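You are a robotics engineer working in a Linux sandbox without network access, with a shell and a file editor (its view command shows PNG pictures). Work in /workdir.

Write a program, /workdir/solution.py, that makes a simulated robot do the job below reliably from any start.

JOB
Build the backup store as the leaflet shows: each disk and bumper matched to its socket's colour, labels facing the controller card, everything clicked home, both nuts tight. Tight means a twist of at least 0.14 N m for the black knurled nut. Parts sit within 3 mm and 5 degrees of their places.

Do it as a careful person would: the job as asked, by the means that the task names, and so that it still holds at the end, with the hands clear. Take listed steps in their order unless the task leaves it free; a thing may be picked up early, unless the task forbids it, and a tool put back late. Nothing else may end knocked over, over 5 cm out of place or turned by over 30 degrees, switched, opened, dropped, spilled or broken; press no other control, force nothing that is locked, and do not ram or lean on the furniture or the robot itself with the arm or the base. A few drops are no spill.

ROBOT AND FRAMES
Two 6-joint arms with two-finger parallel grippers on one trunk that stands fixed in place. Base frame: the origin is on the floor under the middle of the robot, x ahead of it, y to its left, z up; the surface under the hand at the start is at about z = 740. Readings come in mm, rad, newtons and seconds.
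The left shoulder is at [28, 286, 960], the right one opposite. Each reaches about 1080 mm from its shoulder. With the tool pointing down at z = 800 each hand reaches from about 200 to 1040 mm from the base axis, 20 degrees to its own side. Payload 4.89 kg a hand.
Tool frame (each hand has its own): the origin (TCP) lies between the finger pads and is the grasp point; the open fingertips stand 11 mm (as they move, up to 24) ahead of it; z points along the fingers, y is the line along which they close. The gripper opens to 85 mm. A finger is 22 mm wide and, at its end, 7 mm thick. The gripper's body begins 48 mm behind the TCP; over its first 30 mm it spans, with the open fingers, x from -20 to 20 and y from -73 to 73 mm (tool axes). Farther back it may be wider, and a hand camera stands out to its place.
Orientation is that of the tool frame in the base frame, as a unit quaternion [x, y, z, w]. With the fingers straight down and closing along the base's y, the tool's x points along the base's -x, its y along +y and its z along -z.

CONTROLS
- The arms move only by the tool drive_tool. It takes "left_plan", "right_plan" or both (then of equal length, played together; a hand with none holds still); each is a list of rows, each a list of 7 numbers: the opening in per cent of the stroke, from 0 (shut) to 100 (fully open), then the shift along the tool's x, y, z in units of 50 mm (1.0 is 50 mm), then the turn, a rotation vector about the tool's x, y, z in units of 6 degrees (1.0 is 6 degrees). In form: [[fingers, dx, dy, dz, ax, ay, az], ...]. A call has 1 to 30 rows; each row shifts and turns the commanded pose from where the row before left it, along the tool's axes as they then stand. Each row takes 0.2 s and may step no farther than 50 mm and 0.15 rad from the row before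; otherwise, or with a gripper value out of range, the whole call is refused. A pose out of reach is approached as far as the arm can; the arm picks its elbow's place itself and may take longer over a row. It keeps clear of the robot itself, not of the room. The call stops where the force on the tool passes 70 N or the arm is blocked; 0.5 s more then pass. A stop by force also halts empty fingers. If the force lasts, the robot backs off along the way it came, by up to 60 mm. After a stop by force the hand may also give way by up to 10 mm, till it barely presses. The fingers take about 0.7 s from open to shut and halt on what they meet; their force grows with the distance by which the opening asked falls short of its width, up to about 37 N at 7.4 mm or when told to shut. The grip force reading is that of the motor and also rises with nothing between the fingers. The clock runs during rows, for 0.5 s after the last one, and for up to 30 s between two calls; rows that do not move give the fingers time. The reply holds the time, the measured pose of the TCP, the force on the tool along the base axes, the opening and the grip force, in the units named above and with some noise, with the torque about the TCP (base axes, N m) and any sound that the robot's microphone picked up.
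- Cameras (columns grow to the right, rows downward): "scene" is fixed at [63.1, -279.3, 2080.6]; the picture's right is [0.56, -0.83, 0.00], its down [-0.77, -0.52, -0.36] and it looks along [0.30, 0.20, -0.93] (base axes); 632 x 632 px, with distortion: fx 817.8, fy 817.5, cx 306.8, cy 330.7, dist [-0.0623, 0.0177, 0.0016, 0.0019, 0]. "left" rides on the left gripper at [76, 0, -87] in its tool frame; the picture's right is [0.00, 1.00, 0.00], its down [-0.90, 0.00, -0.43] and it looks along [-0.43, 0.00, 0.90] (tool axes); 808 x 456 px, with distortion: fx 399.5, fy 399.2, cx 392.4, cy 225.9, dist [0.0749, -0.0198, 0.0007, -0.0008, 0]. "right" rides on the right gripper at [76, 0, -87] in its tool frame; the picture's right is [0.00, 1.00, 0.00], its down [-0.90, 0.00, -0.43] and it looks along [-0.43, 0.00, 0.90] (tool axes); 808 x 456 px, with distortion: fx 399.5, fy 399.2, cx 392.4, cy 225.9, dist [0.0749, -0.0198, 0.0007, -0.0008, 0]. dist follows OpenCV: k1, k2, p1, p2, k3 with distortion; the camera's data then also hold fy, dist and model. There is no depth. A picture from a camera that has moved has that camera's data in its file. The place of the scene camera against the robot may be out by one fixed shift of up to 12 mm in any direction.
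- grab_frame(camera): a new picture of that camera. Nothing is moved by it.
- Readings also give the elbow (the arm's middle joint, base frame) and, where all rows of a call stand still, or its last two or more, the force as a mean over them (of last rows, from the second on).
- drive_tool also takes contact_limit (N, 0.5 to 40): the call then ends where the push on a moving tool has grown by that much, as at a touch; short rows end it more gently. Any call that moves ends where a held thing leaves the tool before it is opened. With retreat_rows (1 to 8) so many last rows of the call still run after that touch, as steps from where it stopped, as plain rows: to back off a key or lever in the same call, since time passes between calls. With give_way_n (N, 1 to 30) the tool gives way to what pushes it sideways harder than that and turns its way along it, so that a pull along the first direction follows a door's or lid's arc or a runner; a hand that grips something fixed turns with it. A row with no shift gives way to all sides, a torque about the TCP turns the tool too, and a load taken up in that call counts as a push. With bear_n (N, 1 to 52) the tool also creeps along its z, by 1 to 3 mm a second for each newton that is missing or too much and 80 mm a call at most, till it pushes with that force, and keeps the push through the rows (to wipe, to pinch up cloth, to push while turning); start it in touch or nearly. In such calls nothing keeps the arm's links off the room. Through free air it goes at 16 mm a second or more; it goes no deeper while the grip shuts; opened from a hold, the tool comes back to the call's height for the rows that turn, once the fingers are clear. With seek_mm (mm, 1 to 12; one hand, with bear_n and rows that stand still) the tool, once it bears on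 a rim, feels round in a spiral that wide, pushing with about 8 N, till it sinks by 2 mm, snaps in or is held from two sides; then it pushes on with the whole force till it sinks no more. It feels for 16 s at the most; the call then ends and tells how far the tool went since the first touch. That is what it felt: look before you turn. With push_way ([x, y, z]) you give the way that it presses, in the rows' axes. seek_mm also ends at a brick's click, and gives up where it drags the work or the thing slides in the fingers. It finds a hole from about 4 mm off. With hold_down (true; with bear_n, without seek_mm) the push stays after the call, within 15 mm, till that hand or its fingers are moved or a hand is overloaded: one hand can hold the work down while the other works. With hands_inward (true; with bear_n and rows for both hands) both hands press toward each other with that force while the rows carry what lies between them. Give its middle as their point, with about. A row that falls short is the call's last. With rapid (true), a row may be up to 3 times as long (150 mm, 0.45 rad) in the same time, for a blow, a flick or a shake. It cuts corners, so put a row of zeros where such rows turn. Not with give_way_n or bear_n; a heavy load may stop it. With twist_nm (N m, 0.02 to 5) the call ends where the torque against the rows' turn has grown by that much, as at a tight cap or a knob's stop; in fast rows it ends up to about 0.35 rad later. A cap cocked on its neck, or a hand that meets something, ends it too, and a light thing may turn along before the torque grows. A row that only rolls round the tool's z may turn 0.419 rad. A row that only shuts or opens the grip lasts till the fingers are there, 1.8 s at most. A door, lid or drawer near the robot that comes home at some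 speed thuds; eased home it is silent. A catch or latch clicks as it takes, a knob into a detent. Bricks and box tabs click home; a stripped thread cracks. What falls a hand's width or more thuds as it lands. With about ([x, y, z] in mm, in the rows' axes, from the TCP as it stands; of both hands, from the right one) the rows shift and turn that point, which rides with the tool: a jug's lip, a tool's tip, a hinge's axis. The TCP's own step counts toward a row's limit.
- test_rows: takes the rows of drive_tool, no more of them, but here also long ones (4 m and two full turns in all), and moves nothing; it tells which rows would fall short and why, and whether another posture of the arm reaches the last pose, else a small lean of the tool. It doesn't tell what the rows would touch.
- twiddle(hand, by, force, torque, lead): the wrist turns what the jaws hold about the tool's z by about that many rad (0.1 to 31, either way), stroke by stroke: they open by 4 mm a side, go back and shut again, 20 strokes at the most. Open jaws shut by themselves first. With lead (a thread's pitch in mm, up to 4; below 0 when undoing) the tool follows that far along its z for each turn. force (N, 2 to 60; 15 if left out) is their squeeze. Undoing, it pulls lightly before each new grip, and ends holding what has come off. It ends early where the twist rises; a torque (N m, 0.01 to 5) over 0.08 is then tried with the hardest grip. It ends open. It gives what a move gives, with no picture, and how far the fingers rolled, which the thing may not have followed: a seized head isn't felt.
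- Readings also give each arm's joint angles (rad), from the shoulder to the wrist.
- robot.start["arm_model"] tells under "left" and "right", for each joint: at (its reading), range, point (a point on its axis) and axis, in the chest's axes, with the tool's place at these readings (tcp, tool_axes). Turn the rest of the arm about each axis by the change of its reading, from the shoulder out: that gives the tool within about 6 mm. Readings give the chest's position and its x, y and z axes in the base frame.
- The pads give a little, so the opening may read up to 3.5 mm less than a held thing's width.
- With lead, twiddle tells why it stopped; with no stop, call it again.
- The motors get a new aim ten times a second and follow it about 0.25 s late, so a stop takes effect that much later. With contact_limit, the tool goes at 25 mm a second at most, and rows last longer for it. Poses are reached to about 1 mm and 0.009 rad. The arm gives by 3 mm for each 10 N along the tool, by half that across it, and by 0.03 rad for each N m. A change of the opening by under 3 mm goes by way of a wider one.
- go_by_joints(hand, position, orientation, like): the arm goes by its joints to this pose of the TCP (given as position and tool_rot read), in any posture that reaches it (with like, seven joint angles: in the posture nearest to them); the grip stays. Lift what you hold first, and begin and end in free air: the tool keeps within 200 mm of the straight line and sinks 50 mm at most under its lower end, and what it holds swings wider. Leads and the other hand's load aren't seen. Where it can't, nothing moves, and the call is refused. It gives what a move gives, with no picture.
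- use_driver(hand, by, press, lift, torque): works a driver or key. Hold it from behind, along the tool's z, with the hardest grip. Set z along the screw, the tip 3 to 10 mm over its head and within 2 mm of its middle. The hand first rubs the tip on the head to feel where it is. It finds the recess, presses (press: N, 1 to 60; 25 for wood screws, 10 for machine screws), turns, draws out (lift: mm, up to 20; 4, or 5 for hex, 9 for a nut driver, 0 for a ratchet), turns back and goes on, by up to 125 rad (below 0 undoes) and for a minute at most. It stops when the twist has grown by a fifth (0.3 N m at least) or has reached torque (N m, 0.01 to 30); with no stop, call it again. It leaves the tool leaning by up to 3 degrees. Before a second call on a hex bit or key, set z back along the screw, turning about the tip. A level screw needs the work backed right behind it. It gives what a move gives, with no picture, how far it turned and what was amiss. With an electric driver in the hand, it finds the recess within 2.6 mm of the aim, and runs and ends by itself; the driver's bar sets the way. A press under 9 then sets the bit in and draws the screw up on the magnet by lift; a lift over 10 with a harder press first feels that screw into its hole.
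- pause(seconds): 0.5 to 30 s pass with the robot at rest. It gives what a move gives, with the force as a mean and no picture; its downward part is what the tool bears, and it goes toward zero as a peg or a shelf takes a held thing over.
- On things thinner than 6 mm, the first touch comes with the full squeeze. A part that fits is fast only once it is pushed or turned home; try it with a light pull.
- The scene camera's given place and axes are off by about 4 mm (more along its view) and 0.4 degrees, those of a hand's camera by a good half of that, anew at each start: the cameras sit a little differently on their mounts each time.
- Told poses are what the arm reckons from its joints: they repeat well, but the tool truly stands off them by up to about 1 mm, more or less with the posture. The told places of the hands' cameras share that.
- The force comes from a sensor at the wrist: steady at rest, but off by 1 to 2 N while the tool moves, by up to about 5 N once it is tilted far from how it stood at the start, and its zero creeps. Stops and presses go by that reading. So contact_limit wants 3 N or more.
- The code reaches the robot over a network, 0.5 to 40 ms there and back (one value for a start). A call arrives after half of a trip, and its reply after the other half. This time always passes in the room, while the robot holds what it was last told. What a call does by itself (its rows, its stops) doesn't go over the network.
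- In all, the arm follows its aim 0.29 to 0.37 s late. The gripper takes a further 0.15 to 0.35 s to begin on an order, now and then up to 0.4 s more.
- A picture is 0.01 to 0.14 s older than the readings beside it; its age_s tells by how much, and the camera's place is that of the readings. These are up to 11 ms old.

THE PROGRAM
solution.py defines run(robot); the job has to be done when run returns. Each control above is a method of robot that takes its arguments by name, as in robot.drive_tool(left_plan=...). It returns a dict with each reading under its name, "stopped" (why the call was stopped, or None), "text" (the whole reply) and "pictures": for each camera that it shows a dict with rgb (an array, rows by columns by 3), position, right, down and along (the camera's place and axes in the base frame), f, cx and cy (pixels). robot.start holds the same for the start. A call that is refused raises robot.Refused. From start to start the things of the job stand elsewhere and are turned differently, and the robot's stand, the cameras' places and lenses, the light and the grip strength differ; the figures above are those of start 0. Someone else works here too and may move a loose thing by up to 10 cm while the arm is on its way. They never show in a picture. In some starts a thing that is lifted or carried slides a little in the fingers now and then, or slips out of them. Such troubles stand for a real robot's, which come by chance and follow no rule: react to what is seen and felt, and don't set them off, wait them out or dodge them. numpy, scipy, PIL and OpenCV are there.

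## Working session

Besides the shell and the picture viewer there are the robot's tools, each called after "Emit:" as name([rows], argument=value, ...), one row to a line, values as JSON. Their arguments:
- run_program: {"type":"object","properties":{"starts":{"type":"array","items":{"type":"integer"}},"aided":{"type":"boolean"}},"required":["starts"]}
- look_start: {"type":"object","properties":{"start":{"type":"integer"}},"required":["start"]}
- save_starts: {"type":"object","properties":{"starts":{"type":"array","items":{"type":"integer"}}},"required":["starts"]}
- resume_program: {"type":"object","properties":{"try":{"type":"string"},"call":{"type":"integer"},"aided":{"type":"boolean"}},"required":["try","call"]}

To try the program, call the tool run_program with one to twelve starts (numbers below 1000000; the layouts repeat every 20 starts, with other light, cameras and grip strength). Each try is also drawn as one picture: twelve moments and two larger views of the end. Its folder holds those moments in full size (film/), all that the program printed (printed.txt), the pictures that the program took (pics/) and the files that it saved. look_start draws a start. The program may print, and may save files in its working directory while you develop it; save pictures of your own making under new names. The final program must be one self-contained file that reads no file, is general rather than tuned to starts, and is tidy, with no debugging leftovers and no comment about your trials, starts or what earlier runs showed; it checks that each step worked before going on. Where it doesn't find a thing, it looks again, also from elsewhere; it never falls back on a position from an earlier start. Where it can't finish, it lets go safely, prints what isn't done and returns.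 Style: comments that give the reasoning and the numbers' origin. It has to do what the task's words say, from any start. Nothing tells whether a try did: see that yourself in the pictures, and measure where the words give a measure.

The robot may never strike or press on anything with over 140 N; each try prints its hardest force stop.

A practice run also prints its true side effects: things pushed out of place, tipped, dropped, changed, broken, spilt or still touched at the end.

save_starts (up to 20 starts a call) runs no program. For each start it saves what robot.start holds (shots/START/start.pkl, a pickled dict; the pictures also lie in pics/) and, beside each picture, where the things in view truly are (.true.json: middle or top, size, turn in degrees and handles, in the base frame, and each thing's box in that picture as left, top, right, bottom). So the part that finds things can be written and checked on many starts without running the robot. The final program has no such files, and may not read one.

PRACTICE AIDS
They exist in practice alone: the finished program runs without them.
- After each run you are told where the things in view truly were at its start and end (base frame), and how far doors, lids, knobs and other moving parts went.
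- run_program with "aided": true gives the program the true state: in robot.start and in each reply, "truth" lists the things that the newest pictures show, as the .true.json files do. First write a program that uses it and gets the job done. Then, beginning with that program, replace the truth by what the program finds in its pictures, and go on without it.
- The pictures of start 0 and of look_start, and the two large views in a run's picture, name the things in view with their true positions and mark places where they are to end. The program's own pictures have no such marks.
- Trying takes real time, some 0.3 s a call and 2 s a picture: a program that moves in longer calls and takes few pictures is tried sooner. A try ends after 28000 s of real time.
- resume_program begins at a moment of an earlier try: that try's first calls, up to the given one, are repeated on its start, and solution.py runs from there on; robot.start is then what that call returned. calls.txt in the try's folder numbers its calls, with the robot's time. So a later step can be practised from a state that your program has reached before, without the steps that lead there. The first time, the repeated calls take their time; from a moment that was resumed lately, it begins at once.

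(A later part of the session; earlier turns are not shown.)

```bash
cd /workdir; cat src/i_arms.py
```

```text
# ------------------------------------------------------------------ moving among the things

LEAN_LIMIT = 62.            # two such leans turn a part by over a right angle, and the wrist stays off its singular pose
HOUSING = 65.               # each of the wrist's joints fits in a ball of this radius
STEP = 3.                   # what each new hold costs: as much as a lean of 60 degrees
APPROACH = 40.              # the open hand comes and goes this far along its fingers: more than the deepest hold


@dataclasses.dataclass
class Plan:
    """How a part gets from pick, its present pose, to put: a pose in the base's frame, in its seat or aside."""
    part: Part
    hand: Hand
    hold: Hold
    pick: np.ndarray
    put: np.ndarray
    seats: bool
    margin: float               # the fingers' room on each side as they come
    gripped: np.ndarray         # the part's pose in the tool's frame, as it was taken or has slid since
    held: np.ndarray            # that pose as the latest picture refines it
    may_swing: bool             # whether its weight or a push may have turned it between the pads

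    @property
    def rim(self):
        return self.part.rim if self.seats else RACK_RIM

    @property
    def holding(self):
        """Whether the fingers stand at the part's width; they may read up to 3.5 mm less."""
        return -3.5 < self.hand.opening - self.hold.width < 2 and self.hand.aim < self.hold.width

    def turn_round(self):
        """The part has proved to be the other way round."""
        self.hold = dataclasses.replace(self.hold, tool=spin(180) @ self.hold.tool)
        self.pick, self.gripped, self.held = (T @ spin(180) for T in (self.pick, self.gripped, self.held))

    def check(self):
        if not self.holding:
            raise Trouble('it slipped out of the fingers')


def detours(T, radii):
    """A pose's place (x, y), then rings of places around it, along and between the tool's axes."""
    angles = np.radians(heading(T) + np.arange(0, 360, 45))
    return T[:2, 3] + np.concatenate([[(0, 0)]] + [radius * np.c_[np.cos(angles), np.sin(angles)] for radius in radii])


def overhead(hand, target):
    """The stops on a way to a target that leads over everything, the leaflet's top too, and well clear of the shoulder."""
    stops = []
    for T in (hand.goal, target):
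        away = T[:2, 3] - hand.shoulder[:2]
        stops.append(hand.within_reach(shift(*unit(away) * max(330 - norm(away), 0)) @ raised(T, max(T[2, 3], 1100))))
    return stops


def underside(points):
    """Of the points in each column 5 mm square, the lowest."""
    points = points[np.argsort(points[:, 2])]
    return np.float32(points[np.unique(np.round(points[:, :2] / 5) @ (1, 1000), return_index=True)[1]])


def strain(hand, tool):
    """How poorly a pose, or each of many, suits a hand: inf where it leans too far or is out of reach."""
    lean, wrist = lean_of(tool), np.abs(hand.wrist(tool))
    slack = np.minimum(hand.slack(tool), hand.slack(shift(z=90) @ tool))
    across = np.maximum(0., -hand.side * tool[..., 1, 3])           # how far it works on the other hand's side
    # The wrist's housings and the camera's outer corner must stay over the bench.
    lowest = np.minimum(hand.joints(tool)[..., 2].min(0) - HOUSING, tool[..., 2, :] @ (100, 0, -70, 1))
    return np.where((lean < LEAN_LIMIT) & (slack > 4) & (wrist < WRIST_LIMIT) & (lowest > BENCH_Z),
                    (lean / 35) ** 2 + np.maximum(0., 1 - slack / 70) + .2 * (wrist / WRIST_LIMIT) ** 4 + across / 600,
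                    np.inf)


class Arms:
    """Both arms, moved with the scene in mind. One works while the other stands aside."""

    def __init__(self, robot, scene):
        self.scene = scene
        self.hands = [Hand(robot, 'left'), Hand(robot, 'right')]

    def nearest(self, place):
        return min(self.hands, key=lambda hand: norm(hand.shoulder - place))

    def park(self, hand):
        aside = shift(400, hand.side * 480, 1130) @ DOWN
        if norm(hand.position - aside[:3, 3]) > 20:
            self.travel(hand, aside)

    def use(self, hand):
        self.park(self.hands[hand is self.hands[0]])

    def room(self, hand, tool, points, bodies):
        """The least gap, up to 15 mm, from other things to points that ride with the tool or to the wrist's housings."""
        return min(clearance(apply(tool, points), bodies),
                   clearance(hand.joints(tool), bodies + self.scene.backdrop, HOUSING + 15) - HOUSING)

    def swept(self, hand, tool, plan):
        """Points, from the TCP along the base's axes, that have to stay over the relief: each with room under it."""
        fingers = gripper_points(hand.opening // 1, max(hand.aim, hand.opening) // 1)
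        housings = hand.joints(tool)[:, None] + HOUSING * unit(np.array(list(itertools.product((-1, 0, 1), repeat=3))))
        points = np.r_[apply(tool, fingers), housings.reshape(-1, 3)] - (0, 0, 10)
        if plan:                                # a load may slide down till it hangs by its edge
            load = np.r_[plan.part.shape.corners, plan.part.shape.skin[0][:1500]]
            points = np.r_[points, apply(tool @ plan.held, load) - (0, 0, max(plan.hold.depth, 13) + 6)]
        return underside(points - tool[:3, 3])

    def route(self, hand, target, plan):
        """The stops on the way to a target: up, straight out, across while turning, straight in, and down.

        The empty hand goes directly. A load is carried as a careful person would: low, round things and not over
        them, and away from the bench's edge, so that it takes no harm should it fall."""
        start = hand.goal
        if self.scene.ground is None:
            return overhead(hand, target)
        heights, risk = self.scene.relief(plan and plan.part)
        # Things may have been moved unseen: a load clears low ones anywhere, the quicker empty hand tall ones too.
        heights = BENCH_Z + (np.maximum(widened(heights, 5), 20) if plan else np.maximum(widened(heights, 12), 100))
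        sweeps = [self.swept(hand, T, plan) for T in hand.between(start, target, np.linspace(0, 1, 48))]

        def leg(first, last, sweeps):
            """For legs between places: the least height of the TCP, the length and the mean risk."""
            places = [np.float32(first + s * (last - first)) for s in np.linspace(0, 1, len(sweeps))]
            needs = [np.max(heights.take(cell_of(at[..., None, :] + points[:, :2])) - points[:, 2], -1)
                     for at, points in zip(places, sweeps)]
            return np.max(needs, 0), norm(last - first), risk.take(cell_of(np.array(places))).mean(0)

        outs, ins = detours(start, (70, 140) if plan else ())[:, None], detours(target, (60, 110, 170) if plan else ())[None]
        legs = leg(start[:2, 3], outs, sweeps[:1] * 24), leg(outs, ins, sweeps), leg(ins, target[:2, 3], sweeps[-1:] * 24)
        (out, out_length, _), (across, _, _), (into, in_length, _) = legs
        # Each stop is as high as both its legs need, and the short legs slope by 45 degrees at most.
        second = np.maximum(np.maximum(out, across), start[2, 3] - out_length)
        third = np.maximum(np.maximum(across, into), target[2, 3] - in_length)
        levels = [start[2, 3], np.maximum(np.maximum(out, start[2, 3]), second - out_length), second, third,
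                  np.maximum(np.maximum(into, target[2, 3]), third - in_length), target[2, 3]]
        legs = [(0, 0, risk.take(cell_of(start[:2, 3]))), *legs, (0, 0, risk.take(cell_of(target[:2, 3])))]
        # Every 40 mm of fall counts as much as the way itself.
        cost = sum(np.hypot(length, b - a) * (2 + ((a + b) / 2 - across.min()) / 40 + 5 * mean_risk)
                   for a, b, (_, length, mean_risk) in zip(levels, levels[1:], legs))

        def stops(number):
            i, j = np.unravel_index(number, cost.shape)
            places = start[:2, 3], outs[i, 0], ins[0, j], target[:2, 3]
            return [shift(*np.r_[place, level[i, j]] - T[:3, 3]) @ T
                    for place, level, T in zip(places, levels[1:], (start, start, target, target))]

        def passable(some):
            poses = np.array(some + hand.between(*some[1:3], (.25, .5, .75)))
            return hand.slack(poses).min() > 0 and np.abs(hand.wrist(poses)).max() < WRIST_LIMIT + 3

        return next(filter(passable, map(stops, np.argsort(cost, None))), overhead(hand, target))

    def travel(self, hand, target, plan=None):
        """Go to a target, touching nothing; with a plan, carrying its part."""
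        def go(stops):
            stops = [T for before, T in zip([hand.goal] + stops, stops + [target]) if not np.allclose(before, T)]
            return hand.go(*stops or [target], speed=25. if plan else ROW_MM)

        try:
            arrived = go(self.route(hand, target, plan))
        except OutOfReach:
            arrived = go(overhead(hand, target))
        if plan:
            plan.check()
        if not arrived:
            raise Trouble('the way was cut short: %s' % hand.stopped)

    def look_at(self, hand, target, distance, yaw=0., lean=25.5):
        """A view of a place; from farther off or at another slant where things or the robot's body are in the way."""
        self.use(hand)
        hand.aim = STROKE
        changes = sorted(itertools.product(range(0, 200, 20), range(-40, 30, 10)), key=lambda c: c[0] + 5 * abs(c[1]))
        for farther, flatter in changes:
            tool = hand.viewpoint(target, distance + farther, yaw, lean + flatter)
            if hand.slack(tool) > 10 and (self.scene.ground is None or self.room(
                    hand, tool, gripper_points(0, STROKE), self.scene.obstacles() + self.scene.backdrop) > 14):
                break
        with contextlib.suppress(OutOfReach):           # a picture from short of there still tells something
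            self.travel(hand, tool)
        hand.move(hand.goal)                # a picture is older than the pose told with it, so the hand must be still
        return hand.look()

    def fits(self, part, hand, hold, T, margin):
        """Whether the open fingers can come to and leave a part at the pose T, and can lift or lower it."""
        tool, points, bodies = T @ hold.tool, hold.points(margin), self.scene.obstacles(part)
        pinching = gripper_points(hold.width - 4, hold.opening(margin))         # with the pads' faces, which points leaves out
        return (all(self.room(hand, tool @ shift(z=-back), points, bodies + [(part.shape, T)]) > .7
                    for back in np.linspace(0, APPROACH, 4))
                and all(self.room(hand, shift(z=up) @ tool, pinching, bodies) > .7 for up in (8, 15, 30, 60)))

    def open_spots(self, part):
        return self.scene.open_spots(part, [hand.shoulder for hand in self.hands * 2])

    def rests(self, part):
        """The poses in which a part can be put down, each with a toll and the number of the rest in which it then lies."""
        places = [(shift(*spot, BENCH_Z) @ spin(yaw), .7 + .1 * k)
                  for k, spot in enumerate(self.open_spots(part)) for yaw in range(0, 360, 30)]
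        rests = []
        for number, turn in enumerate(part.stances):
            stance, tips = standing(part.shape, pose(turn=turn)), norm(turn) % 90 > 0
            rests += [(T @ stance, toll + .3 * (number > 0) + 2 * tips, k if tips else len(rests) + k)
                      for k, (T, toll) in enumerate(places)]
        return rests + [(part.slot @ spin(180 * k), 0., len(rests) + k) for k in (0, 1) if part.slot is not None]

    def choose(self, part, favourite=None):
        """The first step of the cheapest way to the seat, which may lead over rests for a new hold. None if none is free.

        Whether the fingers fit at a pose is slow to test, so only the cheapest way is tested, till one is left."""
        picks = [part.pose @ spin(turn) for turn in part.turns if turn < 180]
        seats = [self.scene.base @ part.seat @ spin(turn) for turn in part.turns]
        puts, tolls, lying = zip(*[(T, 0., 0) for T in seats], *self.rests(part))
        poses, lying = np.array([*puts, *picks]), len(seats) + np.array(lying)
        grips = list(itertools.product(self.hands, part.holds))
        tools = poses[:, None] @ np.array([hold.tool for hold in part.holds])
        costs, wrists = (np.concatenate([measure(hand, tools) for hand in self.hands], 1) for measure in (strain, Hand.wrist))
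        tips = np.array([hold.points(4)[:, 2].max() for hold in part.holds])
        sunk = tools[..., 2, 3] + tips * tools[..., 2, 2] - 11 * np.abs(tools[..., 2, 0]) < BENCH_Z
        costs[np.tile(sunk, 2)] = np.inf
        # A slanting hold at the seat is a short cut, given up once it has failed; the wrist must turn about a nut's axis.
        leans = lean_of(tools[0])
        costs[:len(seats)] += np.tile(np.where(part.thread * (leans > 1), np.inf, part.setbacks * leans / 10), 2)
        puts, picks = np.split(np.arange(len(poses)), [len(puts)])
        own = np.array([hold.cost + STEP for _, hold in grips])
        # A pose within 25 degrees of one that was blocked is likely to be blocked too.
        blocked = sum((np.einsum('...ij,ij', tools[picks, :, :3, :3], T[:3, :3]) > 2.8 for T in part.blocked),
                      np.zeros(tools[picks].shape[:2]))
        first = (STEP * (np.tile(blocked, 2)[:, None] + [favourite not in (None, hand) for hand, _ in grips])
                 + np.abs(wrists[picks, None] - wrists[puts]) / 500)

        @functools.cache
        def fits(number, grip, margin):
            return self.fits(part, *grips[grip], poses[number], margin)

        while True:
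            ahead = np.where(puts < len(seats), 0., np.inf)         # what is left to pay once it is put there
            for _ in range(3):
                onward = costs[puts] + (tolls + ahead)[:, None]
                leaving = costs[lying] + own + onward.min(0)
                ahead[len(seats):] = leaving.min(1)[len(seats):]
            total = costs[picks, None] + own + first + onward
            if total.min() == np.inf:
                return None
            pick, put, grip = np.unravel_index(total.argmin(), total.shape)
            way = [(picks[pick], grip, 4), (put, grip, 3.5)]
            while way[-1][0] >= len(seats) and len(way) < 8:
                next_grip = leaving[way[-1][0]].argmin()
                way += [(lying[way[-1][0]], next_grip, 4), (onward[:, next_grip].argmin(), next_grip, 3.5)]
            misfits = [step for step in way if not fits(*step)]
            for number, misfit, _ in misfits:
                costs[number, misfit] = np.inf
            if not misfits:
                hand, hold = grips[grip]
                return Plan(part, hand, hold, poses[picks[pick]], inv(self.scene.base) @ poses[put], put < len(seats),
                            7 if fits(picks[pick], grip, 7) else 4, inv(hold.tool), inv(hold.tool), tilt_of(part.pose) > 10)

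    def aside(self, plan):
        """Change a plan so that its part, held as it is, is put down."""
        part, hand, hold = plan.part, plan.hand, dataclasses.replace(plan.hold, tool=inv(plan.held))
        rests = sorted(((toll + strain(hand, T @ hold.tool), T) for T, toll, _ in self.rests(part)), key=lambda r: r[0])
        place = next((T for cost, T in rests if cost < np.inf and self.fits(part, hand, hold, T, 3.5)), plan.pick)
        plan.put, plan.seats = inv(self.scene.base) @ place, False

    def way_out(self, part):
        """For a part that gives no hold: a hand, its pose with the shut fingertips on the part, and a shift to more room."""
        others, risk = self.scene.obstacles(part), self.scene.relief(part)[1]
        spots = self.open_spots(part)
        points = apply(part.pose, part.shape.skin[0][:500])
        tops = points[(part.shape.skin[1][:500] @ part.pose[2, :3] > .5) | (points[:, 2] > points[:, 2].max() - 3)]

        def merit(way):
            """Room at the end and headway toward an open spot count for it; rubbing along things counts against it."""
            rub = np.mean([gap_to(others, points + share * way, 0) for share in np.arange(.05, 1, .1)])
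            end = part.middle + way
            return gap_to(others, points + way, 40) + 40 * rub - 25 * risk.take(cell_of(end)) - norm(spots - end[:2]).min() / 3

        ways = [apply(spin(angle), (length, 0, 0)) for angle in range(0, 360, 15) for length in (45, 90, 140)]
        for way in sorted(ways, key=merit, reverse=True)[:12]:
            # Drawn from a little ahead of its middle, a thing follows without turning.
            nearest = tops[np.argsort(norm((tops - part.middle - unit(way) * part.shape.length / 10)[:, :2]))]
            hands = sorted(self.hands, key=lambda hand: norm(hand.shoulder - part.middle))
            for top, lean, hand, yaw in itertools.product(nearest[:120:10], (0, -20, -35), hands, (0, 45, -45, 90, -90, 135, -135)):
                tool = pose(top, (0, lean, 0)) @ spin(yaw) @ DOWN @ shift(z=-fingertip(0))
                if all(strain(hand, T) < 2.2 and self.room(hand, T, gripper_points(0, 0), others) > .7
                       for T in (shift(*share * way + (0, 0, 4 - lean / 5)) @ tool for share in np.linspace(0, 1, 8))):
                    return hand, tool, way
        raise Trouble('there is no way to get at it')
```

```bash
cd /workdir; cat src/j_job.py
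```

```text
# ------------------------------------------------------------------ the job

TIGHT = .2                  # N m: the 0.14 that is asked for, and room for the wrist sensor's error
PITCH = .8                  # mm a turn: the posts' thread is M5
TOUCH = 5.                  # N: clear of the force reading's error of 1 to 2 N, and too little to shift the base
PULL = 12.                  # N: a snapped part comes out at about 8; what holds harder is stuck
ATTEMPTS = 12               # for each part; setting a fallen one upright takes up to four
FAULTS = Trouble, ValueError, cv2.error         # the last two: pictures that leave a search or a fit without data


class Job:
    def __init__(self, robot):
        self.scene = Scene()
        self.arms = Arms(robot, self.scene)
        self.base_astray = False

    # ---- finding things

    def find_base(self):
        """Look down on the bench from more and more places till the base shows."""
        views = []
        for hand, sights in zip(self.arms.hands * 2, (((540, 110), (620, -60)), ((480, -150), (700, -100)),
                                                      ((400, 0), (760, 200)), ((420, -300), (800, 0)))):
            views += [self.arms.look_at(hand, (x, y, BENCH_Z), 540, 0, 14) for x, y in sights]
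            if self.scene.find_base(views):
                return
        raise Trouble('the base is not to be seen')

    def find_base_again(self):
        """The base has been shifted; it will not have been turned end for end."""
        scene, before = self.scene, self.scene.base
        self.find_base()
        if abs(wrap(yaw_of(scene.base) - yaw_of(before))) > 90:
            scene.base = scene.base @ spin(180)
        views = self.circle(scene.base[:3, 3] + (0, 0, 40), 330, (-70, 0, 70))
        if not (scene.follow_base(views, loose=4) and scene.follow_base(views)):
            scene.base = before
            raise Trouble('the base does not show clearly')
        self.base_astray = False

    def circle(self, place, distance, yaws, lean=25.5):
        """Views of a place from several sides, in the order that turns the nearer hand's wrist least."""
        hand = self.arms.nearest(place)
        yaws = sorted(yaws, key=lambda yaw: hand.wrist(hand.viewpoint(place, distance, yaw, lean)))
        return [self.arms.look_at(hand, place, distance, yaw, lean) for yaw in yaws]

    def sweep(self, hand, turn=0):
        """Views of the base from three sides, then of the hand's own half of the bench."""
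        side, middle = hand.side, self.scene.base[:3, 3]
        sights = (((0, 0), 300, -70, 25), ((0, -60), 300, 0, 15), ((0, 0), 300, 70, 25), ((0, 170), 380, 0, 20),
                  ((20, 330), 460, 0, 15), ((-20, 220), 430, -90, 30))
        return [self.arms.look_at(hand, middle + (x, side * y, 5), distance, side * (yaw + turn), lean)
                for (x, y), distance, yaw, lean in sights]

    def survey(self):
        """Find the base, learn from it how each camera really sits on its hand, and find the parts."""
        self.find_base()
        views = []
        for hand in self.arms.hands:
            some = self.sweep(hand)
            # From afar the base looks the same end for end; its guides tell which way round it lies.
            fits = [calibrate(some[:4], self.scene.base @ spin(turn), MOUNT) for turn in (0, 180)]
            self.scene.base, hand.mount, share = max(fits, key=lambda fit: fit[2])
            if share < .6:
                raise Trouble('the base does not show clearly to the %s camera' % hand.name)
            for view in some:
                view.camera = view.tool @ hand.mount
            views += some
        self.scene.map_bench(views)
        self.scene.find_all(views)
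        self.scene.map_ground()

    def examine(self, part, T):
        """Look closely from all four sides at what may be a part. Returns how well it shows and its pose."""
        shape, part.pose = part.shape, T                # meanwhile the hand keeps clear of it
        x, y, _ = T[:3, np.ptp(shape.bounds, axis=0).argmax()]
        try:
            views = self.circle(part.middle, 170 + shape.length / 2, np.degrees(np.arctan2(y, x)) + (0, 90, 180, 270), 38)
        finally:
            part.pose = None
        # From afar a small part's turn is hardly more than a guess, so the search is made again.
        T = next(iter(self.scene.sightings(part, views, apply(T, shape.middle), 30, [T])), T)
        T = self.scene.either_way(views, part, self.scene.right_way(views, part, T), .15)
        shows, T = judged(views, shape, T, (1, 1, 1, 1, 1, 1), self.scene.bodies(part))
        return shows, settled(shape, T)

    def search_for(self, part, turn):
        """Look for a part around where it last was, then all over the bench; turn varies the viewpoints."""
        scene, seen = self.scene, []
        centre = np.r_[(scene.base if part.last is None else part.last)[:2, 3], BENCH_Z]
        for radius in (620,) if part.last is None else (250, 620 if part.thread else 450):      # only a nut rolls far
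            near = radius < 300
            views = (self.circle(centre, 400, turn + np.array([-135, -45, 45, 135]), 30) if near
                     else [view for hand in self.arms.hands for view in self.sweep(hand, turn)])
            # A part that slips over its slot or its seat mostly drops into it.
            guesses = [T for T in (part.slot, scene.base @ part.seat) if T is not None]
            for T in scene.sightings(part, views, centre, radius, guesses)[:3]:
                seen.append(self.examine(part, T))
                if seen[-1][0] > SHOWS:
                    part.pose = seen[-1][1]
                    return
        if best(seen)[0] < (DOUBTFUL + SHOWS) / 2:
            raise Trouble('it is not to be seen')
        part.pose = best(seen)[1]

    def inspect(self, plan):
        """Measure a part from close by: across the way that it will be held, then along it."""
        part, hand = plan.part, plan.hand
        top = np.r_[part.middle[:2], apply(part.pose, part.shape.corners)[:, 2].max() - 10]
        along = heading(plan.pick @ plan.hold.tool)
        across = min((along - 90, along + 90), key=lambda yaw: abs(hand.wrist(hand.viewpoint(top, 200, yaw))))
        views = [self.arms.look_at(hand, top, distance, yaw) for distance, yaw in ((215, across), (190, along))]
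        # What stands in a rack may lean a little.
        level = np.abs(part.pose[2, :3]).max() > .9999 and not (part.stand == RACK_FLOOR and tilt_of(part.pose) < 10)
        self.scene.explain(views, part)
        sigma = (2, 2, .3, .3, .3, 2) if level else (2, 2, .5, 1, 1, 2)
        shows, T = best([self.scene.measure(views, part, part.pose, sigma),
                         judged(views, part.shape, part.pose, sigma, self.scene.bodies(part))])
        if part.last is not None:               # put down or fallen, it may lie on something
            shows, T = best([(shows, T), self.scene.measure(views, part, T, (2,) * 6)])
        if shows < DOUBTFUL:
            part.lose()
            raise Trouble('it is no longer where it was')
        part.pose = self.scene.either_way(views, part, settled(part.shape, T) if level else T, .15)

    # ---- handling

    def take(self, plan):
        """Close the fingers on the part."""
        part, hand, tool = plan.part, plan.hand, plan.pick @ plan.hold.tool
        self.arms.use(hand)
        hand.aim = plan.hold.opening(plan.margin)
        part.blocked += tool,                           # till it proves otherwise
        self.arms.travel(hand, tool @ shift(z=-APPROACH))
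        part.lose()
        if not (hand.move(tool, contact_limit=TOUCH) and hand.settle(tool, contact_limit=TOUCH)):
            raise Trouble('the fingers met something on their way to it')
        # It may have been moved since the last look, and closing on a corner would knock it over.
        views = self.scene.explain([hand.look()], part, shadowed=True)
        if judged(views, part.shape, plan.pick, (.7, .7, .5, .3, .3, .5), self.scene.bodies(part))[0] < ABSENT:
            part.blocked = ()
            raise Trouble('it is not between the fingers')
        hand.grip(plan.hold.width - 12)                 # the squeeze is full from 7.4 mm short of the width
        if not plan.holding:
            raise Trouble('the fingers did not close on it')
        part.blocked = ()
        if part.slot is None and part.stand == RACK_FLOOR and abs(plan.pick[2, 3] - BENCH_Z - RACK_FLOOR) < 3:
            part.slot = plan.pick

    def lift(self, plan, height):
        """Draw the held part straight up."""
        free = plan.hand.move(shift(z=height) @ plan.hand.goal, contact_limit=PULL)
        plan.check()
        if not free:
            raise Trouble('it is stuck')

    def let_go(self, plan):
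        hand = plan.hand
        hand.grip(max(plan.hold.opening(3.5), hand.opening))
        hand.move(hand.goal @ shift(z=-APPROACH), contact_limit=PULL)

    def watch_hold(self, plan, view):
        """Correct where the part is taken to lie in the fingers.

        One picture cannot tell a shift along the line of sight, so only what can really happen is tried: it stays
        put, slides down, or swings about the pinch. More tries always match a little better, so they need a lead."""
        shape, others = plan.part.shape, self.scene.bodies(plan.part)
        down = unit(-view.tool[2, :3] * (1, 0, 1))

        def moved(slide, swing):
            return view.tool @ nudged(plan.gripped, np.r_[slide * down, 0, swing, 0], plan.hold.pinch)

        def tried(guess, lead, give=.5):
            shows, T = judged([view], shape, guess, (.6, .3, .6, .3, give, .3), others, view.tool)
            return shows - lead, inv(view.tool) @ T, lead

        tries = [tried(moved(slide, 0), .1 * (slide > 0)) for slide in np.arange(0, 28, 2.5)]
        if plan.may_swing:
            poses = np.array([moved(slide, swing) for slide in range(-10, 21, 2) for swing in range(-60, 61, 3)])
            tries += [tried(T, .15, 1.5) for T in poses[np.argsort(-agreement([view], shape, poses, 500))[:10]]]
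        _, plan.held, lead = best(tries)
        plan.may_swing = False
        if lead:
            plan.gripped = plan.held

    def over(self, plan, height):
        """The tool's pose that has the part this high over where it is to go."""
        return shift(z=height) @ self.scene.base @ plan.put @ inv(plan.held)

    def gap(self, plan):
        return plan.hand.tool[2, 3] - self.over(plan, 0)[2, 3]

    def line_up(self, plan):
        """Bring the part just over its guides, with it and the base measured in the same pictures."""
        part, hand = plan.part, plan.hand
        self.arms.travel(hand, self.over(plan, plan.rim + 30), plan)
        for height in (plan.rim + 30, plan.rim + 4):
            target = self.over(plan, height)
            plan.may_swing |= not (hand.move(target, contact_limit=TOUCH) and hand.settle(target, contact_limit=TOUCH))
            plan.check()
            views = self.scene.explain([hand.look()], part, shadowed=True)
            self.watch_hold(plan, views[0])
            if plan.seats and norm(turn_of(plan.held @ plan.hold.tool)) > (4 if part.thread else 15):
                raise Trouble('it has swung in the fingers')
            if plan.seats and not self.scene.follow_base(views, [(part.shape, hand.tool @ plan.held)]):
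                self.base_astray = True
                raise Trouble('the base is no longer where it was')
            if plan.seats and part.clicks and self.scene.wrong_end(views, part, hand.tool @ plan.held, .2):
                plan.turn_round()
                raise Trouble('it is held the wrong way round')
        hand.settle(self.over(plan, plan.rim + 3), contact_limit=TOUCH)

    def lower(self, plan, rest, seek):
        """Lower the part till it bears, which should be at the height rest; if higher, feel round for its guides.

        True if it bears at about that height."""
        hand = plan.hand
        if hand.move(shift(z=rest - 6 - self.gap(plan)) @ hand.goal, contact_limit=TOUCH) and not hand.clicked:
            return False
        if plan.holding and not hand.clicked and self.gap(plan) > rest + 2.2:
            hand.drive([hand.goal] * 3, bear_n=12, seek_mm=seek, push_way=(-hand.goal[2, :3]).tolist())
            hand.goal = hand.tool.copy()
        return abs(self.gap(plan) - rest) < (3.5 if plan.part.clicks else 2.4)

    def push(self, plan, seek, lodged):
        """Set the part in its seat and press it home. True when it is; one that fell in may have clicked then."""
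        part, hand = plan.part, plan.hand
        idle, hand.clicked = hand.force[2], False
        if not self.lower(plan, part.thread, seek):
            return False
        # The arm gives 3 mm for each 10 N; from 29 N on the part would slide in the fingers.
        for _ in range(5):
            if hand.clicked or part.thread or not plan.holding or hand.force[2] - idle > (18 if part.clicks else 12):
                break
            hand.drive([shift(z=-2) @ hand.goal] * 2)
        hand.drive([raised(hand.goal, hand.position[2] - 1)] * 2)
        return hand.clicked or plan.holding and (not part.clicks or lodged and self.gap(plan) < 1.2)

    def tighten(self, plan):
        """Run a nut down its thread. True if the twist rises after most of that way: a cocked nut jams at once.

        Else it is screwed off again and held for a new start. The hand's height tells less than its turns do,
        as the fingers take a new grip at each stroke."""
        hand = plan.hand
        run_down = hand.twiddle(PITCH, torque=TIGHT) * PITCH > .7 * plan.part.thread
        if 'rose to the torque' in hand.stopped and (run_down or abs(self.gap(plan)) < 2):
            return True
        hand.twiddle(-PITCH)
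        hand.grip(plan.hold.width - 12)
        return False

    def confirm(self, plan):
        """Look at a part that has been let go in its seat, and at the base, which may have crept under the push."""
        part, hand, scene = plan.part, plan.hand, self.scene
        part.pose = scene.base @ plan.put
        views = [self.arms.look_at(hand, part.middle, 200 + part.shape.middle[2], heading(hand.goal))]
        scene.follow_base(views)
        scene.explain(views, part)
        if judged(views, part.shape, scene.base @ plan.put, (.5,) * 6, scene.bodies(part))[0] < ABSENT:
            part.lose()
            raise Trouble('it does not show in its seat')
        if part.shape is FAN:                   # it fits any way round, so its sticker is read
            views = [self.arms.look_at(hand, part.middle, 200, yaw_of(scene.base) + 180, 40)]
            part.pose = scene.either_way(views, part, part.pose, .15)
            if not scene.in_seat(part, part.pose):
                raise Trouble('it stands the wrong way in its seat')

    def seat(self, plan):
        """Take the held part to its seat and make it fast. One that has fallen into it is only pushed."""
        part = plan.part
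        lodged = self.scene.in_seat(part, plan.pick)
        if lodged:
            plan.put = part.seat @ spin(yaw_of(inv(self.scene.base) @ plan.pick))
        else:
            self.lift(plan, 25)
        for seek in (2, 3, 4):
            if not lodged:
                self.line_up(plan)
            if (lodged and part.thread or self.push(plan, seek, lodged)) and (not part.thread or self.tighten(plan)):
                return
            plan.check()
            lodged, plan.may_swing = False, True
            self.lift(plan, max(plan.rim + 15 - self.gap(plan), 15))
        raise Trouble('it does not go home')

    def set_down(self, plan):
        """Put the held part down where its plan says."""
        self.lift(plan, 25)
        self.line_up(plan)
        self.lower(plan, 0, 3)
        plan.check()
        plan.part.pose = self.scene.base @ plan.put

    def drag(self, part):
        """Press the shut fingertips on a part that gives no hold, and draw it into the open: they grip better than the bench."""
        try:
            hand, tool, way = self.arms.way_out(part)
        finally:
            part.lose()
        self.arms.use(hand)
        hand.aim = 0.
        self.arms.travel(hand, shift(z=35) @ tool)
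        if not hand.move(shift(z=-8) @ tool, contact_limit=TOUCH):
            hand.move(shift(*way) @ hand.goal, speed=8., bear_n=8, push_way=(-hand.goal[2, :3]).tolist())
            hand.goal, part.last, part.blocked = hand.tool.copy(), shift(*way) @ part.last, ()
        hand.move(shift(z=40) @ hand.goal)

    def abandon(self, plan):
        """After a failure: put the part aside if it is still held, else note where it was lost."""
        hand = plan.hand
        if plan.holding:
            try:
                self.arms.aside(plan)
                self.set_down(plan)
            except FAULTS:
                if plan.holding:
                    hand.move(raised(hand.goal, BENCH_Z), contact_limit=TOUCH)
        plan.part.last = hand.tool @ plan.held

    def attempt(self, part, number):
        """One try at a part: it is seated, or put down so that the next try can seat it."""
        if self.base_astray:
            self.find_base_again()
        if part.pose is None:
            self.search_for(part, 35 * (number % 3 - 1))
        plan = self.arms.choose(part)
        if plan:
            self.inspect(plan)
            plan = self.arms.choose(part, plan.hand)
        if not plan:
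            self.drag(part)
            return
        try:
            self.take(plan)
            self.seat(plan) if plan.seats else self.set_down(plan)
        except FAULTS:
            part.setbacks += plan.seats and plan.holding
            self.abandon(plan)
            raise
        finally:
            self.let_go(plan)
        if plan.seats and not part.thread:              # a nut's twist has proved more than a look could
            self.confirm(plan)
        part.seated = plan.seats

    def build(self):
        """Seat the parts in order; each rests on those before it, so the first that fails ends the job."""
        self.survey()
        for part in self.scene.parts:
            for number in range(ATTEMPTS):
                try:
                    self.attempt(part, number)
                except FAULTS as trouble:
                    print('%s: %s' % (part.name, trouble))
                if part.seated:
                    break
            else:
                return


def run(robot):
    job = Job(robot)
    for step in (job.build, *[functools.partial(job.arms.park, hand) for hand in job.arms.hands]):
        try:
            step()
        except FAULTS as trouble:
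            print('Stopped: %s' % trouble)
    left = [part.name for part in job.scene.parts if not part.seated]
    print('Not done: ' + ', '.join(left) if left else 'The store is built.')
```

```bash
cd /workdir; cat src/h_scene.py src/d_parts.py
```

```text
# ------------------------------------------------------------------ what is where

UPRIGHT, TUMBLED = (2.5, 2.5, 0, 0, 0, 4), (4, 4, 4, 9, 9, 9)       # how far the tries of a search lie apart
# Marks for how well a part shows, as judged tells it.
SHOWS = .95                 # found: look-alikes stay under this
DOUBTFUL = .7               # enough where it is expected
ABSENT = .35                # what bare bench or an empty seat stay under
CELL, CORNER, CELLS = 2., np.array([0., -1100.]), (750, 1100)       # the grid of the maps of the bench
STANCES = [pose(turn=turn) for turn in ((0, 0, 0), (0, 90, 0), (0, -90, 0), (90, 0, 0), (-90, 0, 0), (180, 0, 0))]


def grid_around(centre, radius, step):
    places = np.stack(np.meshgrid(*[np.arange(-radius, radius + 1, step)] * 2), -1).reshape(-1, 2)
    return places[norm(places) <= radius] + centre[:2]


def at_height(places, z):
    return np.c_[places, np.full(len(places), z)]


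def cell_of(places):
    """The number of the map's cell that each place (x, y) lies in."""
    x, y = (np.clip((places[..., k] - CORNER[k]) / CELL, 0, CELLS[k] - 1).astype(np.int32) for k in (0, 1))
    return x * CELLS[1] + y


def widened(values, by):
    """A map with each cell raised to the highest value within this many mm."""
    return cv2.dilate(values, cv2.getStructuringElement(cv2.MORPH_ELLIPSE, (2 * int(by / CELL) + 1,) * 2))


def room_in(area):
    """A map of how far each cell lies inside an area."""
    return CELL * cv2.distanceTransform(np.uint8(area), cv2.DIST_L2, 5)


def height_map(bodies):
    """The bodies' heights over the bench; their skins leave holes, which widening fills."""
    points = np.concatenate([apply(T, shape.skin[0]) for shape, T in bodies])
    heights = np.zeros(CELLS, np.float32)
    np.maximum.at(heights.ravel(), cell_of(points), np.float32(points[:, 2] - BENCH_Z))
    return heights


def standing(shape, stance):
    """The pose in which a shape, turned so, rests at z = 0 with the middle of its hull over the origin."""
    return shift(*-apply(stance, shape.hull.mean(0))[:2], -apply(stance, shape.corners)[:, 2].min()) @ stance


def settled(shape, T, floor=BENCH_Z):
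    """T set level if it is nearly so, and on the floor if it is nearly there: that is truer than any picture.

    The shape's middle, which is the best measured, stays put."""
    if not len(shape.boxes) and 20 < tilt_of(T) < 160:
        T = T @ spin(np.degrees(np.arctan2(T[2, 1], T[2, 0])))          # a round thing is given a level y
    up = max((T[:3, :3] @ stance[2, :3] for stance in STANCES), key=lambda axis: axis[2])
    if up[2] < np.cos(np.radians(4 if shape.length > 50 else 10)):
        return T
    T = nudged(T, np.r_[0, 0, 0, np.degrees(np.cross(up, (0, 0, 1)))], apply(T, shape.middle))
    gap = apply(T, shape.corners)[:, 2].min() - floor
    return shift(z=-gap) @ T if abs(gap) < 3 else T


def lying_tries(views, shape, stance, floors):
    """What search has to try for a shape that rests in this way on one of these points."""
    middles = floors + apply(standing(shape, stance), shape.hull.mean(0))
    vote = votes(views, shape, middles)
    likeliest = np.argsort(-vote)[:15000]
    return (np.array([(spin(yaw) @ stance)[:3, :3] for yaw in range(0, 360, 15 if shape.length < 90 else 10)]),
            middles[likeliest[vote[likeliest] > 0]])


def tumbled_tries(views, shape, floors):
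    """What search has to try for a shape that leans on things: all turns, near the hearts of the clouds of its paints."""
    low, high = floors.min(0), floors.max(0)
    step = 6. if np.max(high - low) < 600 else 9.
    cells = np.stack(np.meshgrid(*map(np.arange, (*low[:2], BENCH_Z + 3), (*high[:2], BENCH_Z + 170), [step] * 3)), -1)
    borne = KDTree(floors).query(cells, distance_upper_bound=shape.length / 2 + 10)[0] < np.inf
    vote = np.zeros(cells.shape[:3])
    vote[borne] = np.concatenate([votes(views, shape, some) for some in np.array_split(cells[borne], 20)])
    cloud = ndimage.gaussian_filter(np.maximum(vote, 0) ** 2, shape.length / 7 / step, mode='constant')
    peak = (cloud == ndimage.maximum_filter(cloud, 5)) & (cloud > .25 * cloud.max())
    around = np.array(list(itertools.product(range(-2, 3), range(-2, 3), range(-3, 4)))) * min(shape.length / 12, 7)
    turns = Rotation.random(1500, 0).as_matrix()                        # some 12 degrees from any turn
    return [(turns, heart + around) for heart in cells[peak][np.argsort(-cloud[peak])[:4]]]


def twins(shape, T):
    """The poses that are easily taken for T: those in which the shape fills about the same box.

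    The nut is nearly a ball, so that is every way in which it can rest; on collar and rim it leans by 48 degrees."""
    if shape is NUT:
        return [T] + [shift(*apply(T, shape.middle)) @ spin(yaw) @ pose(turn=(0, tilt, 0)) @ shift(*-shape.middle)
                      for tilt in (0, 48, 90, 180) for yaw in range(0, 360, 24 if tilt % 180 else 360)]
    size, turns = np.ptp(shape.bounds, axis=0), Rotation.create_group('O')
    return [T @ nudged(np.eye(4), np.r_[0, 0, 0, turn.as_rotvec(degrees=True)], shape.middle) for turn in turns
            if np.abs(np.abs(turn.apply(size)) - size).max() < 5]


def judged(views, shape, T, sigma, others, frame=np.eye(4)):
    """A pose refined on the edges, and before it how well the shape shows there.

    That is the agreement of the colours plus the share of the edges found: over 1.2 for a part in plain sight."""
    fit = Fit(views, shape, T, sigma, others, (4, 2, 1.5), frame)
    return agreement(views, shape, fit.pose[None], 1000, others)[0] + fit.share, fit.pose


def best(candidates):
    return max(candidates, key=lambda candidate: candidate[0], default=(-1., None))


class Scene:
    """What is known of the bench: where it is bare, its outline, the leaflet, the base, the stands and the parts."""

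    def __init__(self):
        self.parts = parts_in_order()
        self.bare = self.outline = self.base = self.ground = None
        self.stands, self.leaflet, self.backdrop = [], [], []

    def place(self, part):
        return self.base @ part.seat if part.seated else part.pose

    def bodies(self, without=None):
        return [(BASE, self.base)] + self.stands + [(part.shape, self.place(part)) for part in self.parts
                                                    if part is not without and self.place(part) is not None]

    def obstacles(self, without=None):
        return self.bodies(without) + self.leaflet

    def explain(self, views, part, shadowed=False):
        """Set aside in these views all that known things other than the part account for."""
        for view in views:
            view.evidence = Evidence(view, self.obstacles(part), shadowed)
        return views

    def in_seat(self, part, T):
        """Whether a part at the pose T stands in its guides, the right way round."""
        off = inv(self.base @ part.seat) @ T
        turned = 0 if part.thread else min(abs(wrap(yaw_of(off) - turn)) for turn in part.turns)
        return norm(off[:2, 3]) < 3 and -3 < off[2, 3] < part.rim - 2 and max(tilt_of(off), turned) < 7

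    def find_base(self, views):
        """Search the views for the base, less what the seated parts cover of it. True if found."""
        covered = [('unknown', *apply(part.seat, part.shape.bounds).T.ravel() + (-4, 4, -4, 4, 0, 0))
                   for part in self.parts if part.seated]
        shape, floors = far_base_shape(covered), at_height(grid_around(np.array([600., 0.]), 450, 8.), BENCH_Z)
        score, T = best(search(views, shape, [lying_tries(views, shape, STANCES[0], floors)], UPRIGHT, 4))
        if score > (.2 if covered else .5):
            self.base = T
        return self.base is T

    def follow_base(self, views, load=(), loose=1):
        """Refit the base with what is seated on it: it lies loose and creeps. False if it is not about where it was.

        The walls only hide things here: their dark ribs give poor edges."""
        riders = [part for part in self.parts if part.seated and part.shape is not WALL]
        others = [(part.shape, self.place(part)) for part in self.parts
                  if part not in riders and self.place(part) is not None]
        fit = Fit(views, BASE, settled(BASE, self.base), (1.2 * loose, 1.2 * loose, .4, .03, .03, .4 * loose),
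                  others + list(load), (12, 6, 3, 1.5)[loose == 1:], riders=[(part.shape, part.seat) for part in riders])
        if fit.share > .35:
            self.base = fit.pose
        return fit.share > .35

    def map_bench(self, views):
        """The bench's outline, and the room that the leaflet takes: it hides the bench from some 200 mm behind the base."""
        self.bare = bare_bench(views)
        self.outline = cv2.convexHull(self.bare.astype(np.float32))[:, 0]
        x, y = (self.bare - self.base[:2, 3]).T
        rows = np.unique(y[np.abs(y) < 120])
        ends = np.array([x[(y == row) & (x < 350)].max(initial=0) for row in rows])
        slope = np.median([(b - a) / (q - p) for (p, a), (q, b) in itertools.combinations(zip(rows, ends), 2)])
        far = np.median(ends - slope * rows)
        foot = shift(*self.base[:2, 3] + (far, 0), BENCH_Z) @ spin(-np.degrees(np.arctan(slope)))
        x, y, _ = apply(inv(foot), at_height(self.bare, 0)).T
        beside = np.r_[y[(x > 25) & (x < 60) & (np.abs(y) > 60)], -400, 400]
        slab = Shape(blunt=[('unknown', 0, 200, beside[beside < 0].max(), beside[beside > 0].min(), -100, 320)])
        self.leaflet = [(slab, foot @ pose(turn=(0, 25, 0)))]               # it leans back by some 30 degrees

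    def map_ground(self):
        """The heights of what is not part of the job, once the parts are known.

        Where no bare bench shows, something some 60 mm high may lie. Whatever ends the bench at the back may be
        another board like the leaflet, so that is taken to be, strip by strip: the backdrop."""
        x, y = self.bare.T
        slab, T = self.leaflet[0]
        right, left = apply(T, [(0, side, 0) for side in slab.bounds[:, 1]])[:, 1]
        strips = np.r_[np.arange(right - 50, -1100, -50), np.arange(left, 1100, 50)]
        feet = [max(x[(y >= strip) & (y < strip + 50)].max(initial=0), T[0, 3] - 40) for strip in strips]
        sine, cosine = np.sin(np.radians(25)), np.cos(np.radians(25))
        boards = [('unknown', foot * cosine, foot * cosine + 200, strip, strip + 50, foot * sine - 100, foot * sine + 320)
                  for foot, strip in zip(feet, strips)]
        self.backdrop = [(Shape(blunt=boards), pose((0, 0, BENCH_Z), (0, 25, 0)))]
        places = np.stack(np.meshgrid(*[np.arange(2, count, 5) for count in CELLS], indexing='ij'), -1) * CELL + CORNER
        sky = np.array([700., 0., 1e6])
        rays = unit(at_height(places.reshape(-1, 2), BENCH_Z) - sky)
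        tall = sky[2] + cast(self.leaflet + self.backdrop, sky, rays)[0] * rays[:, 2] - BENCH_Z
        bare = np.zeros(CELLS, np.float32)
        bare.ravel()[cell_of(self.bare)] = 1
        unknown = (widened(bare, 12) == 0) & (widened(height_map(self.bodies()), 30) == 0)     # things cast shadows
        self.ground = np.maximum(cv2.resize(np.float32(tall).reshape(places.shape[:2]), CELLS[::-1]), 60 * unknown,
                                 dtype=np.float32)

    def relief(self, without=None):
        """The map of all heights over the bench, and one of how badly a part would land there (0: on open bench).

        Among tall things it may wedge (1); near the bench's edge it may topple over it and be lost (5)."""
        heights = np.maximum(self.ground, height_map(self.bodies(without)))
        crowded = cv2.blur(np.minimum(widened(heights, 6) / 60, 1), (int(120 / CELL),) * 2)
        corners = np.r_[self.outline, self.outline + (400, 0)]              # at the back it is only hidden
        on_bench = cv2.fillConvexPoly(np.zeros(CELLS, np.uint8), cv2.convexHull(np.int32((corners - CORNER) / CELL)[:, ::-1]), 1)
        return heights, crowded + 5 * np.maximum(1 - room_in(on_bench) / 170, 0) ** 2

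    def open_spots(self, part, shoulders):
        """Places where a part can be put down, one well within reach of each shoulder: near the base, and in the open."""
        heights, risk = self.relief(part)
        places = self.bare[self.bare[:, 0] > 330]
        room = room_in(widened(heights, 4) < 3).take(cell_of(places))
        merit, spots = np.minimum(room, 100) - 40 * risk.take(cell_of(places)) - norm(places - self.base[:2, 3]) / 12, []
        for shoulder in shoulders:
            spots.append(places[np.argmax(merit - np.maximum(norm(places - shoulder[:2]) - 720, 0) / 3)])
            merit[norm(places - spots[-1]) < 100] = -np.inf
        return np.array(spots)

    def wrong_end(self, views, part, T, lead):
        """Whether the views favour T turned end for end by more than lead."""
        return len(part.turns) == 1 and right_end(views, part.shape, T, self.bodies(part)) < -lead

    def either_way(self, views, part, T, lead=0.):
        """T, turned where the part's marks show that it lies another way than its outline tells."""
        T = T @ spin(180 * self.wrong_end(views, part, T, lead))
        return fan_upright(views, T) if part.shape is FAN else T

    def right_way(self, views, part, T):
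        """Of T and its twins, the one that the views favour, in doubt the upright one.

        Edges count by number: a plain side explains less."""
        shape, others = part.shape, self.bodies(part)
        fits = [Fit(views, shape, twin, (1.5, 1.5, 1.5, 3, 3, 3), others, (6, 3, 1.5)) for twin in twins(shape, T)]
        most = max(fit.expected for fit in fits) + 10
        T = best([(agreement(views, shape, fit.pose[None], 2000, others)[0] + (fit.found - fit.expected / 2) / most
                   + .02 * fit.pose[2, 2], fit.pose) for fit in fits])[1]
        if part.name.endswith('bumper'):            # it is nearly square across
            rolls = [T @ nudged(np.eye(4), np.r_[0, 0, 0, 0, turn, 0], shape.hull.mean(0)) for turn in range(0, 360, 90)]
            T = max(rolls, key=lambda roll: pocket_depth(views, shape, roll))
        return T

    def measure(self, views, part, T, sigma, shape=None):
        """Refine a part's pose by its colours, then by its edges. Returns how well it shows and the pose."""
        others, shape = self.bodies(part), shape or part.shape
        return judged(views, shape, climb(views, shape, T, sigma, others=others)[1], np.maximum(sigma, .3), others)

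    def on_bench(self, centre, radius, step):
        places = grid_around(centre, radius, step)
        return places[inside_by(self.outline, places) > -25]        # the bench has a rim of another colour

    def find(self, part, views):
        """Search the views for a part that stands as at the start, under no other known thing. True if found."""
        shape, floor = part.waiting or part.shape, BENCH_Z + part.stand
        places = self.on_bench(self.base[:3, 3], 620, 8. if shape is BAR else 4.)
        for other, T in self.obstacles(part):
            if other not in dict(self.stands) or not part.stand:
                own = apply(inv(T), at_height(places, BENCH_Z + 8))
                places = places[~np.all((own > other.bounds[0] - 3) & (own < other.bounds[1] + 3), 1)]
        found = search(views, shape, [lying_tries(views, shape, STANCES[0], at_height(places, floor))], UPRIGHT, 8,
                       self.bodies(part))
        shows, T = best([self.measure(views, part, T, (1, 1, .3, 1, 1, 1), shape)
                         for score, T in found if score > found[0][0] - .25])
        if shows > SHOWS:
            part.pose = settled(shape, T, floor)
        return shows > SHOWS

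    def find_all(self, views):
        """Search for every part; the plainest first, which rule out places for the rest."""
        for kind in ('backplane', 'disk', 'filter', 'fan', 'bar', 'bumper', 'wall', 'card', 'nut'):
            some = [part for part in self.parts if part.name.endswith(kind)]
            found = [part.pose for part in some if self.find(part, views)]
            stand = dict(disk=DISK_RACK, filter=FAN_RACK, backplane=BLOCK).get(kind)
            if stand and len(found) == len(some):
                self.stands.append((stand, shift(*np.mean(found, 0)[:2, 3], BENCH_Z) @ spin(yaw_of(found[0]))))
        for part in self.parts:
            if part.pose is not None:
                part.pose = self.either_way(views, part, part.pose)

    def sightings(self, part, views, centre, radius, guesses):
        """Poses in which the views may show a part that has been moved or has fallen, the likeliest first."""
        shape, others = part.shape, self.obstacles(part)
        self.explain(views, part)
        places, sky = self.on_bench(centre, radius, 8. if shape is BAR else 4.), np.r_[centre[:2], 1e5]
        if not len(places):
            return []
        rays = unit(at_height(places, BENCH_Z) - sky)
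        floors = sky + rays * cast(self.bodies(part), sky, rays)[0][:, None]
        tries = [lying_tries(views, shape, stance, floors) for stance in STANCES]
        found = search(views, shape, tries + tumbled_tries(views, shape, floors), TUMBLED, 14, others)
        guesses = guesses + [T for score, T in found if score > found[0][0] - .3]
        seen = sorted((self.measure(views, part, T, (1, 1, 1, 2, 2, 2)) for T in guesses), key=lambda s: -s[0])
        poses = []
        for shows, T in seen:
            # The leaflets picture the parts too; a real one rests on the bench, a known thing or at most a nut.
            points = apply(T, shape.skin[0][:300])
            rests = points[:, 2].min() > BENCH_Z - 6 and clearance(points, self.bodies(part), 30) < 20
            if shows > .5 and rests and all(norm(apply(T, shape.middle) - apply(S, shape.middle)) > 10 for S in poses):
                poses.append(T)
        return poses


# ------------------------------------------------------------------ the parts
# Sizes are measured in the hand cameras' pictures. Each part's origin is the middle of its foot, and its x points
# the way the base's x does once it is seated: from the fan toward the card.

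PLATE = 12.                                     # the base plate's thickness
POST_X, POST_SHOULDER, POST_TOP = 114., 132., 147.
WALL_Y, FAN_X, FILTER_X, CARD_X = 37.4, -78., -98., 80.
SOCKET_X = dict(red=-42., green=-14., blue=14., yellow=42.)


def fence(x0, x1, y0, y1, height, outer):
    """A piece of a black guide on the base, 3 mm thick; its top slopes in, leaving 1 mm along the outer side."""
    rim = dict(x0=(x0, x0 + 1, y0, y1), x1=(x1 - 1, x1, y0, y1), y0=(x0, x1, y0, y0 + 1), y1=(x0, x1, y1 - 1, y1))
    return [('black', x0, x1, y0, y1, PLATE, PLATE + height - 1.5),
            ('black', *rim[outer], PLATE + height - 1.5, PLATE + height)]


def bracket(x, width):
    """The U-shaped guide at one side of the fan or the filter."""
    x0, x1 = x - width / 2 - 3.4, x + width / 2 + 3.4
    return (fence(x0, x0 + 3, 28.5, 38.4, 12.6, 'x0') + fence(x1 - 3, x1, 28.5, 38.4, 12.6, 'x1')
            + fence(x0, x1, 35.4, 38.4, 12.6, 'y1'))


BASE = Shape(
    [block('white', 247.4, 107.4, 0, PLATE), block('mat', 92, 34, PLATE, 13.3)]
    + mirrored(fence(-62.3, 62.3, 28.1, 31.1, 5.3, 'y0') + fence(-62.3, 62.3, 43.7, 46.7, 5.3, 'y1')
               + bracket(FAN_X, 15) + bracket(FILTER_X, 6), y=True)
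    + mirrored(fence(59.3, 62.3, 28.1, 46.7, 5.3, 'x1') + fence(52.4, 55.4, 15.5, 25.4, 4.6, 'x1')
               + fence(45.5, 55.4, 22.4, 25.4, 4.6, 'y1'), x=True, y=True),
    rods=[('steel', x, 0, *size) for x in (-POST_X, POST_X)
          for size in ((4.9, PLATE, POST_SHOULDER), (2.4, POST_SHOULDER, POST_TOP))],
    blunt=[block('unknown', 8, 63, PLATE, 21, CARD_X), block('unknown', 248.4, 108.4, 0, 1)]
    + mirrored([('unknown', 118, 124.2, 48, 54.2, 0, PLATE + .2)], x=True, y=True))


def far_base_shape(covered):
    """The base as it shows from afar, where its thin guides and posts are no help, less some boxes that cover it."""
    return Shape([block('white', 247.4, 107.4, 0, PLATE), block('mat', 92, 34, PLATE, 13.3)],
                 blunt=mirrored([('unknown', -106, 106, 22, 48, PLATE, 13)], y=True) + covered)


BACKPLANE = Shape([block('board', 103.8, 43.8, 0, 1.6)]
                  + [block(colour, 8.9, 41.9, 1.6, 8.5, x) for colour, x in SOCKET_X.items()],
                  blunt=[block('unknown', 3, 32, 8.5, 8.55, x) for x in SOCKET_X.values()])

WALL = Shape([block('slate', 117.6, 12, 0, 8.5), block('slate', 117.4, 3.3, 8.5, 60.3), block('slate', 117.4, 1, 60.3, 62)]
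             + [block('slate', *size, x + side * 7.4) for x in SOCKET_X.values() for side in (-1, 1)
                for size in ((3.7, 11.8, 8.5, 59.4), (1, 11.5, 59.4, 62))], hull=(117.6, 12, 0, 62))

FAN = Shape([block('black', 15.2, 69.6, 0, 69.6)],
            blunt=[block('unknown', 15.3, 62, 10, 60), block('unknown', 15.3, 50, 4, 66),
                   block('black', 15.4, 16, 25, 45), block('sticker', .1, 10, 25.5, 44.5, 7.7)])

FILTER = Shape([block('white', 6, 70.3, 0, 69), block('white', 3.6, 24, 69, 88), block('mat', 6.1, 59.8, 7.5, 64)],
               blunt=[block('unknown', 6.2, 3, 7.5, 64)])

CARD = Shape([block('cut', 1.6, 56.4, 0, 80), block('maroon', .1, 56.4, 5, 80, .8)]
             + [block('tin', 6.1, 14.1, 63, 80, 3.85, y) for y in (-14.1, 14.1)],
             blunt=[block('olive', .1, 56.3, 5, 79.9, -.8), block('unknown', 6, 25, 27, 52, 3.8),
                    block('unknown', 1.8, 56.5, 0, 6)])


def disk_shape(colour):
    return Shape([block('silver', 9.55, 70.3, 0, 99.5), block(colour, 9.65, 62, 72, 89.2),
                  block('board', .1, 60.3, 1, 41, -4.8)], blunt=[block('paper', .1, 59, 20, 67, 4.8)])


def racked_disk_shape(colour):
    """A disk among its neighbours in the rack, which hide its lower part."""
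    return Shape([block('silver', 9.55, 70.3, 0, 99.5), block(colour, 9.65, 62, 72, 89.2)],
                 blunt=[block('unknown', 9.7, 70.4, 0, 70)])


def bumper_shape(colour):
    """A cap, and under it a skirt round the pocket that takes the disk. Its rounded edges show inside its hull."""
    return Shape([block(colour, 15.3, 75.9, 6, 13.1), block('hollow', 10.4, 71, 5.9, 6)]
                 + mirrored([(colour, 5.2, 7.4, -37.9, 37.9, .9, 6)], x=True)
                 + mirrored([(colour, -5.2, 5.2, 35.5, 37.9, .9, 6)], y=True), hull=(15.3, 75.8, 0, 13.7))


BAR = Shape([block('white', 248, 44, 0, 4.2), block('black', 89.8, 12, 18, 25.2)]
            + [block('black', 9.8, 12, 4.2, 18, x) for x in (-40, 40)],
            blunt=mirrored([('unknown', 118, 124.2, 16, 22.2, 0, 4.3)], x=True, y=True),
            rods=[('black', x, 0, 2.8, 4.2, 4.25) for x in (-POST_X, POST_X)])

NUT = Shape(rods=[('knurl', 0, 0, 10.8, 5.3, 17), ('knurl', 0, 0, 6, 0, 5.3), ('hollow', 0, 0, 2.6, 16, 17.02)],
            spacing=2.)

# The wooden stands on which parts wait; they matter only as things to keep clear of.
RACK_FLOOR, RACK_RIM = 6., 14.
DISK_RACK = Shape(blunt=[block('wood', 168, 90, 0, 6)]
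                  + mirrored([block('wood', 16, 10, 6, 20, x, 34) for x in (21, 63)], x=True, y=True))
FAN_RACK = Shape(blunt=[block('wood', 160, 90, 0, 6)]
                 + mirrored([block('wood', 22, 10, 6, 20, 54, 34), block('wood', 13, 10, 6, 20, 0, 34)], x=True, y=True))
BLOCK = Shape(blunt=[block('wood', 80, 30, 0, 10)])
```

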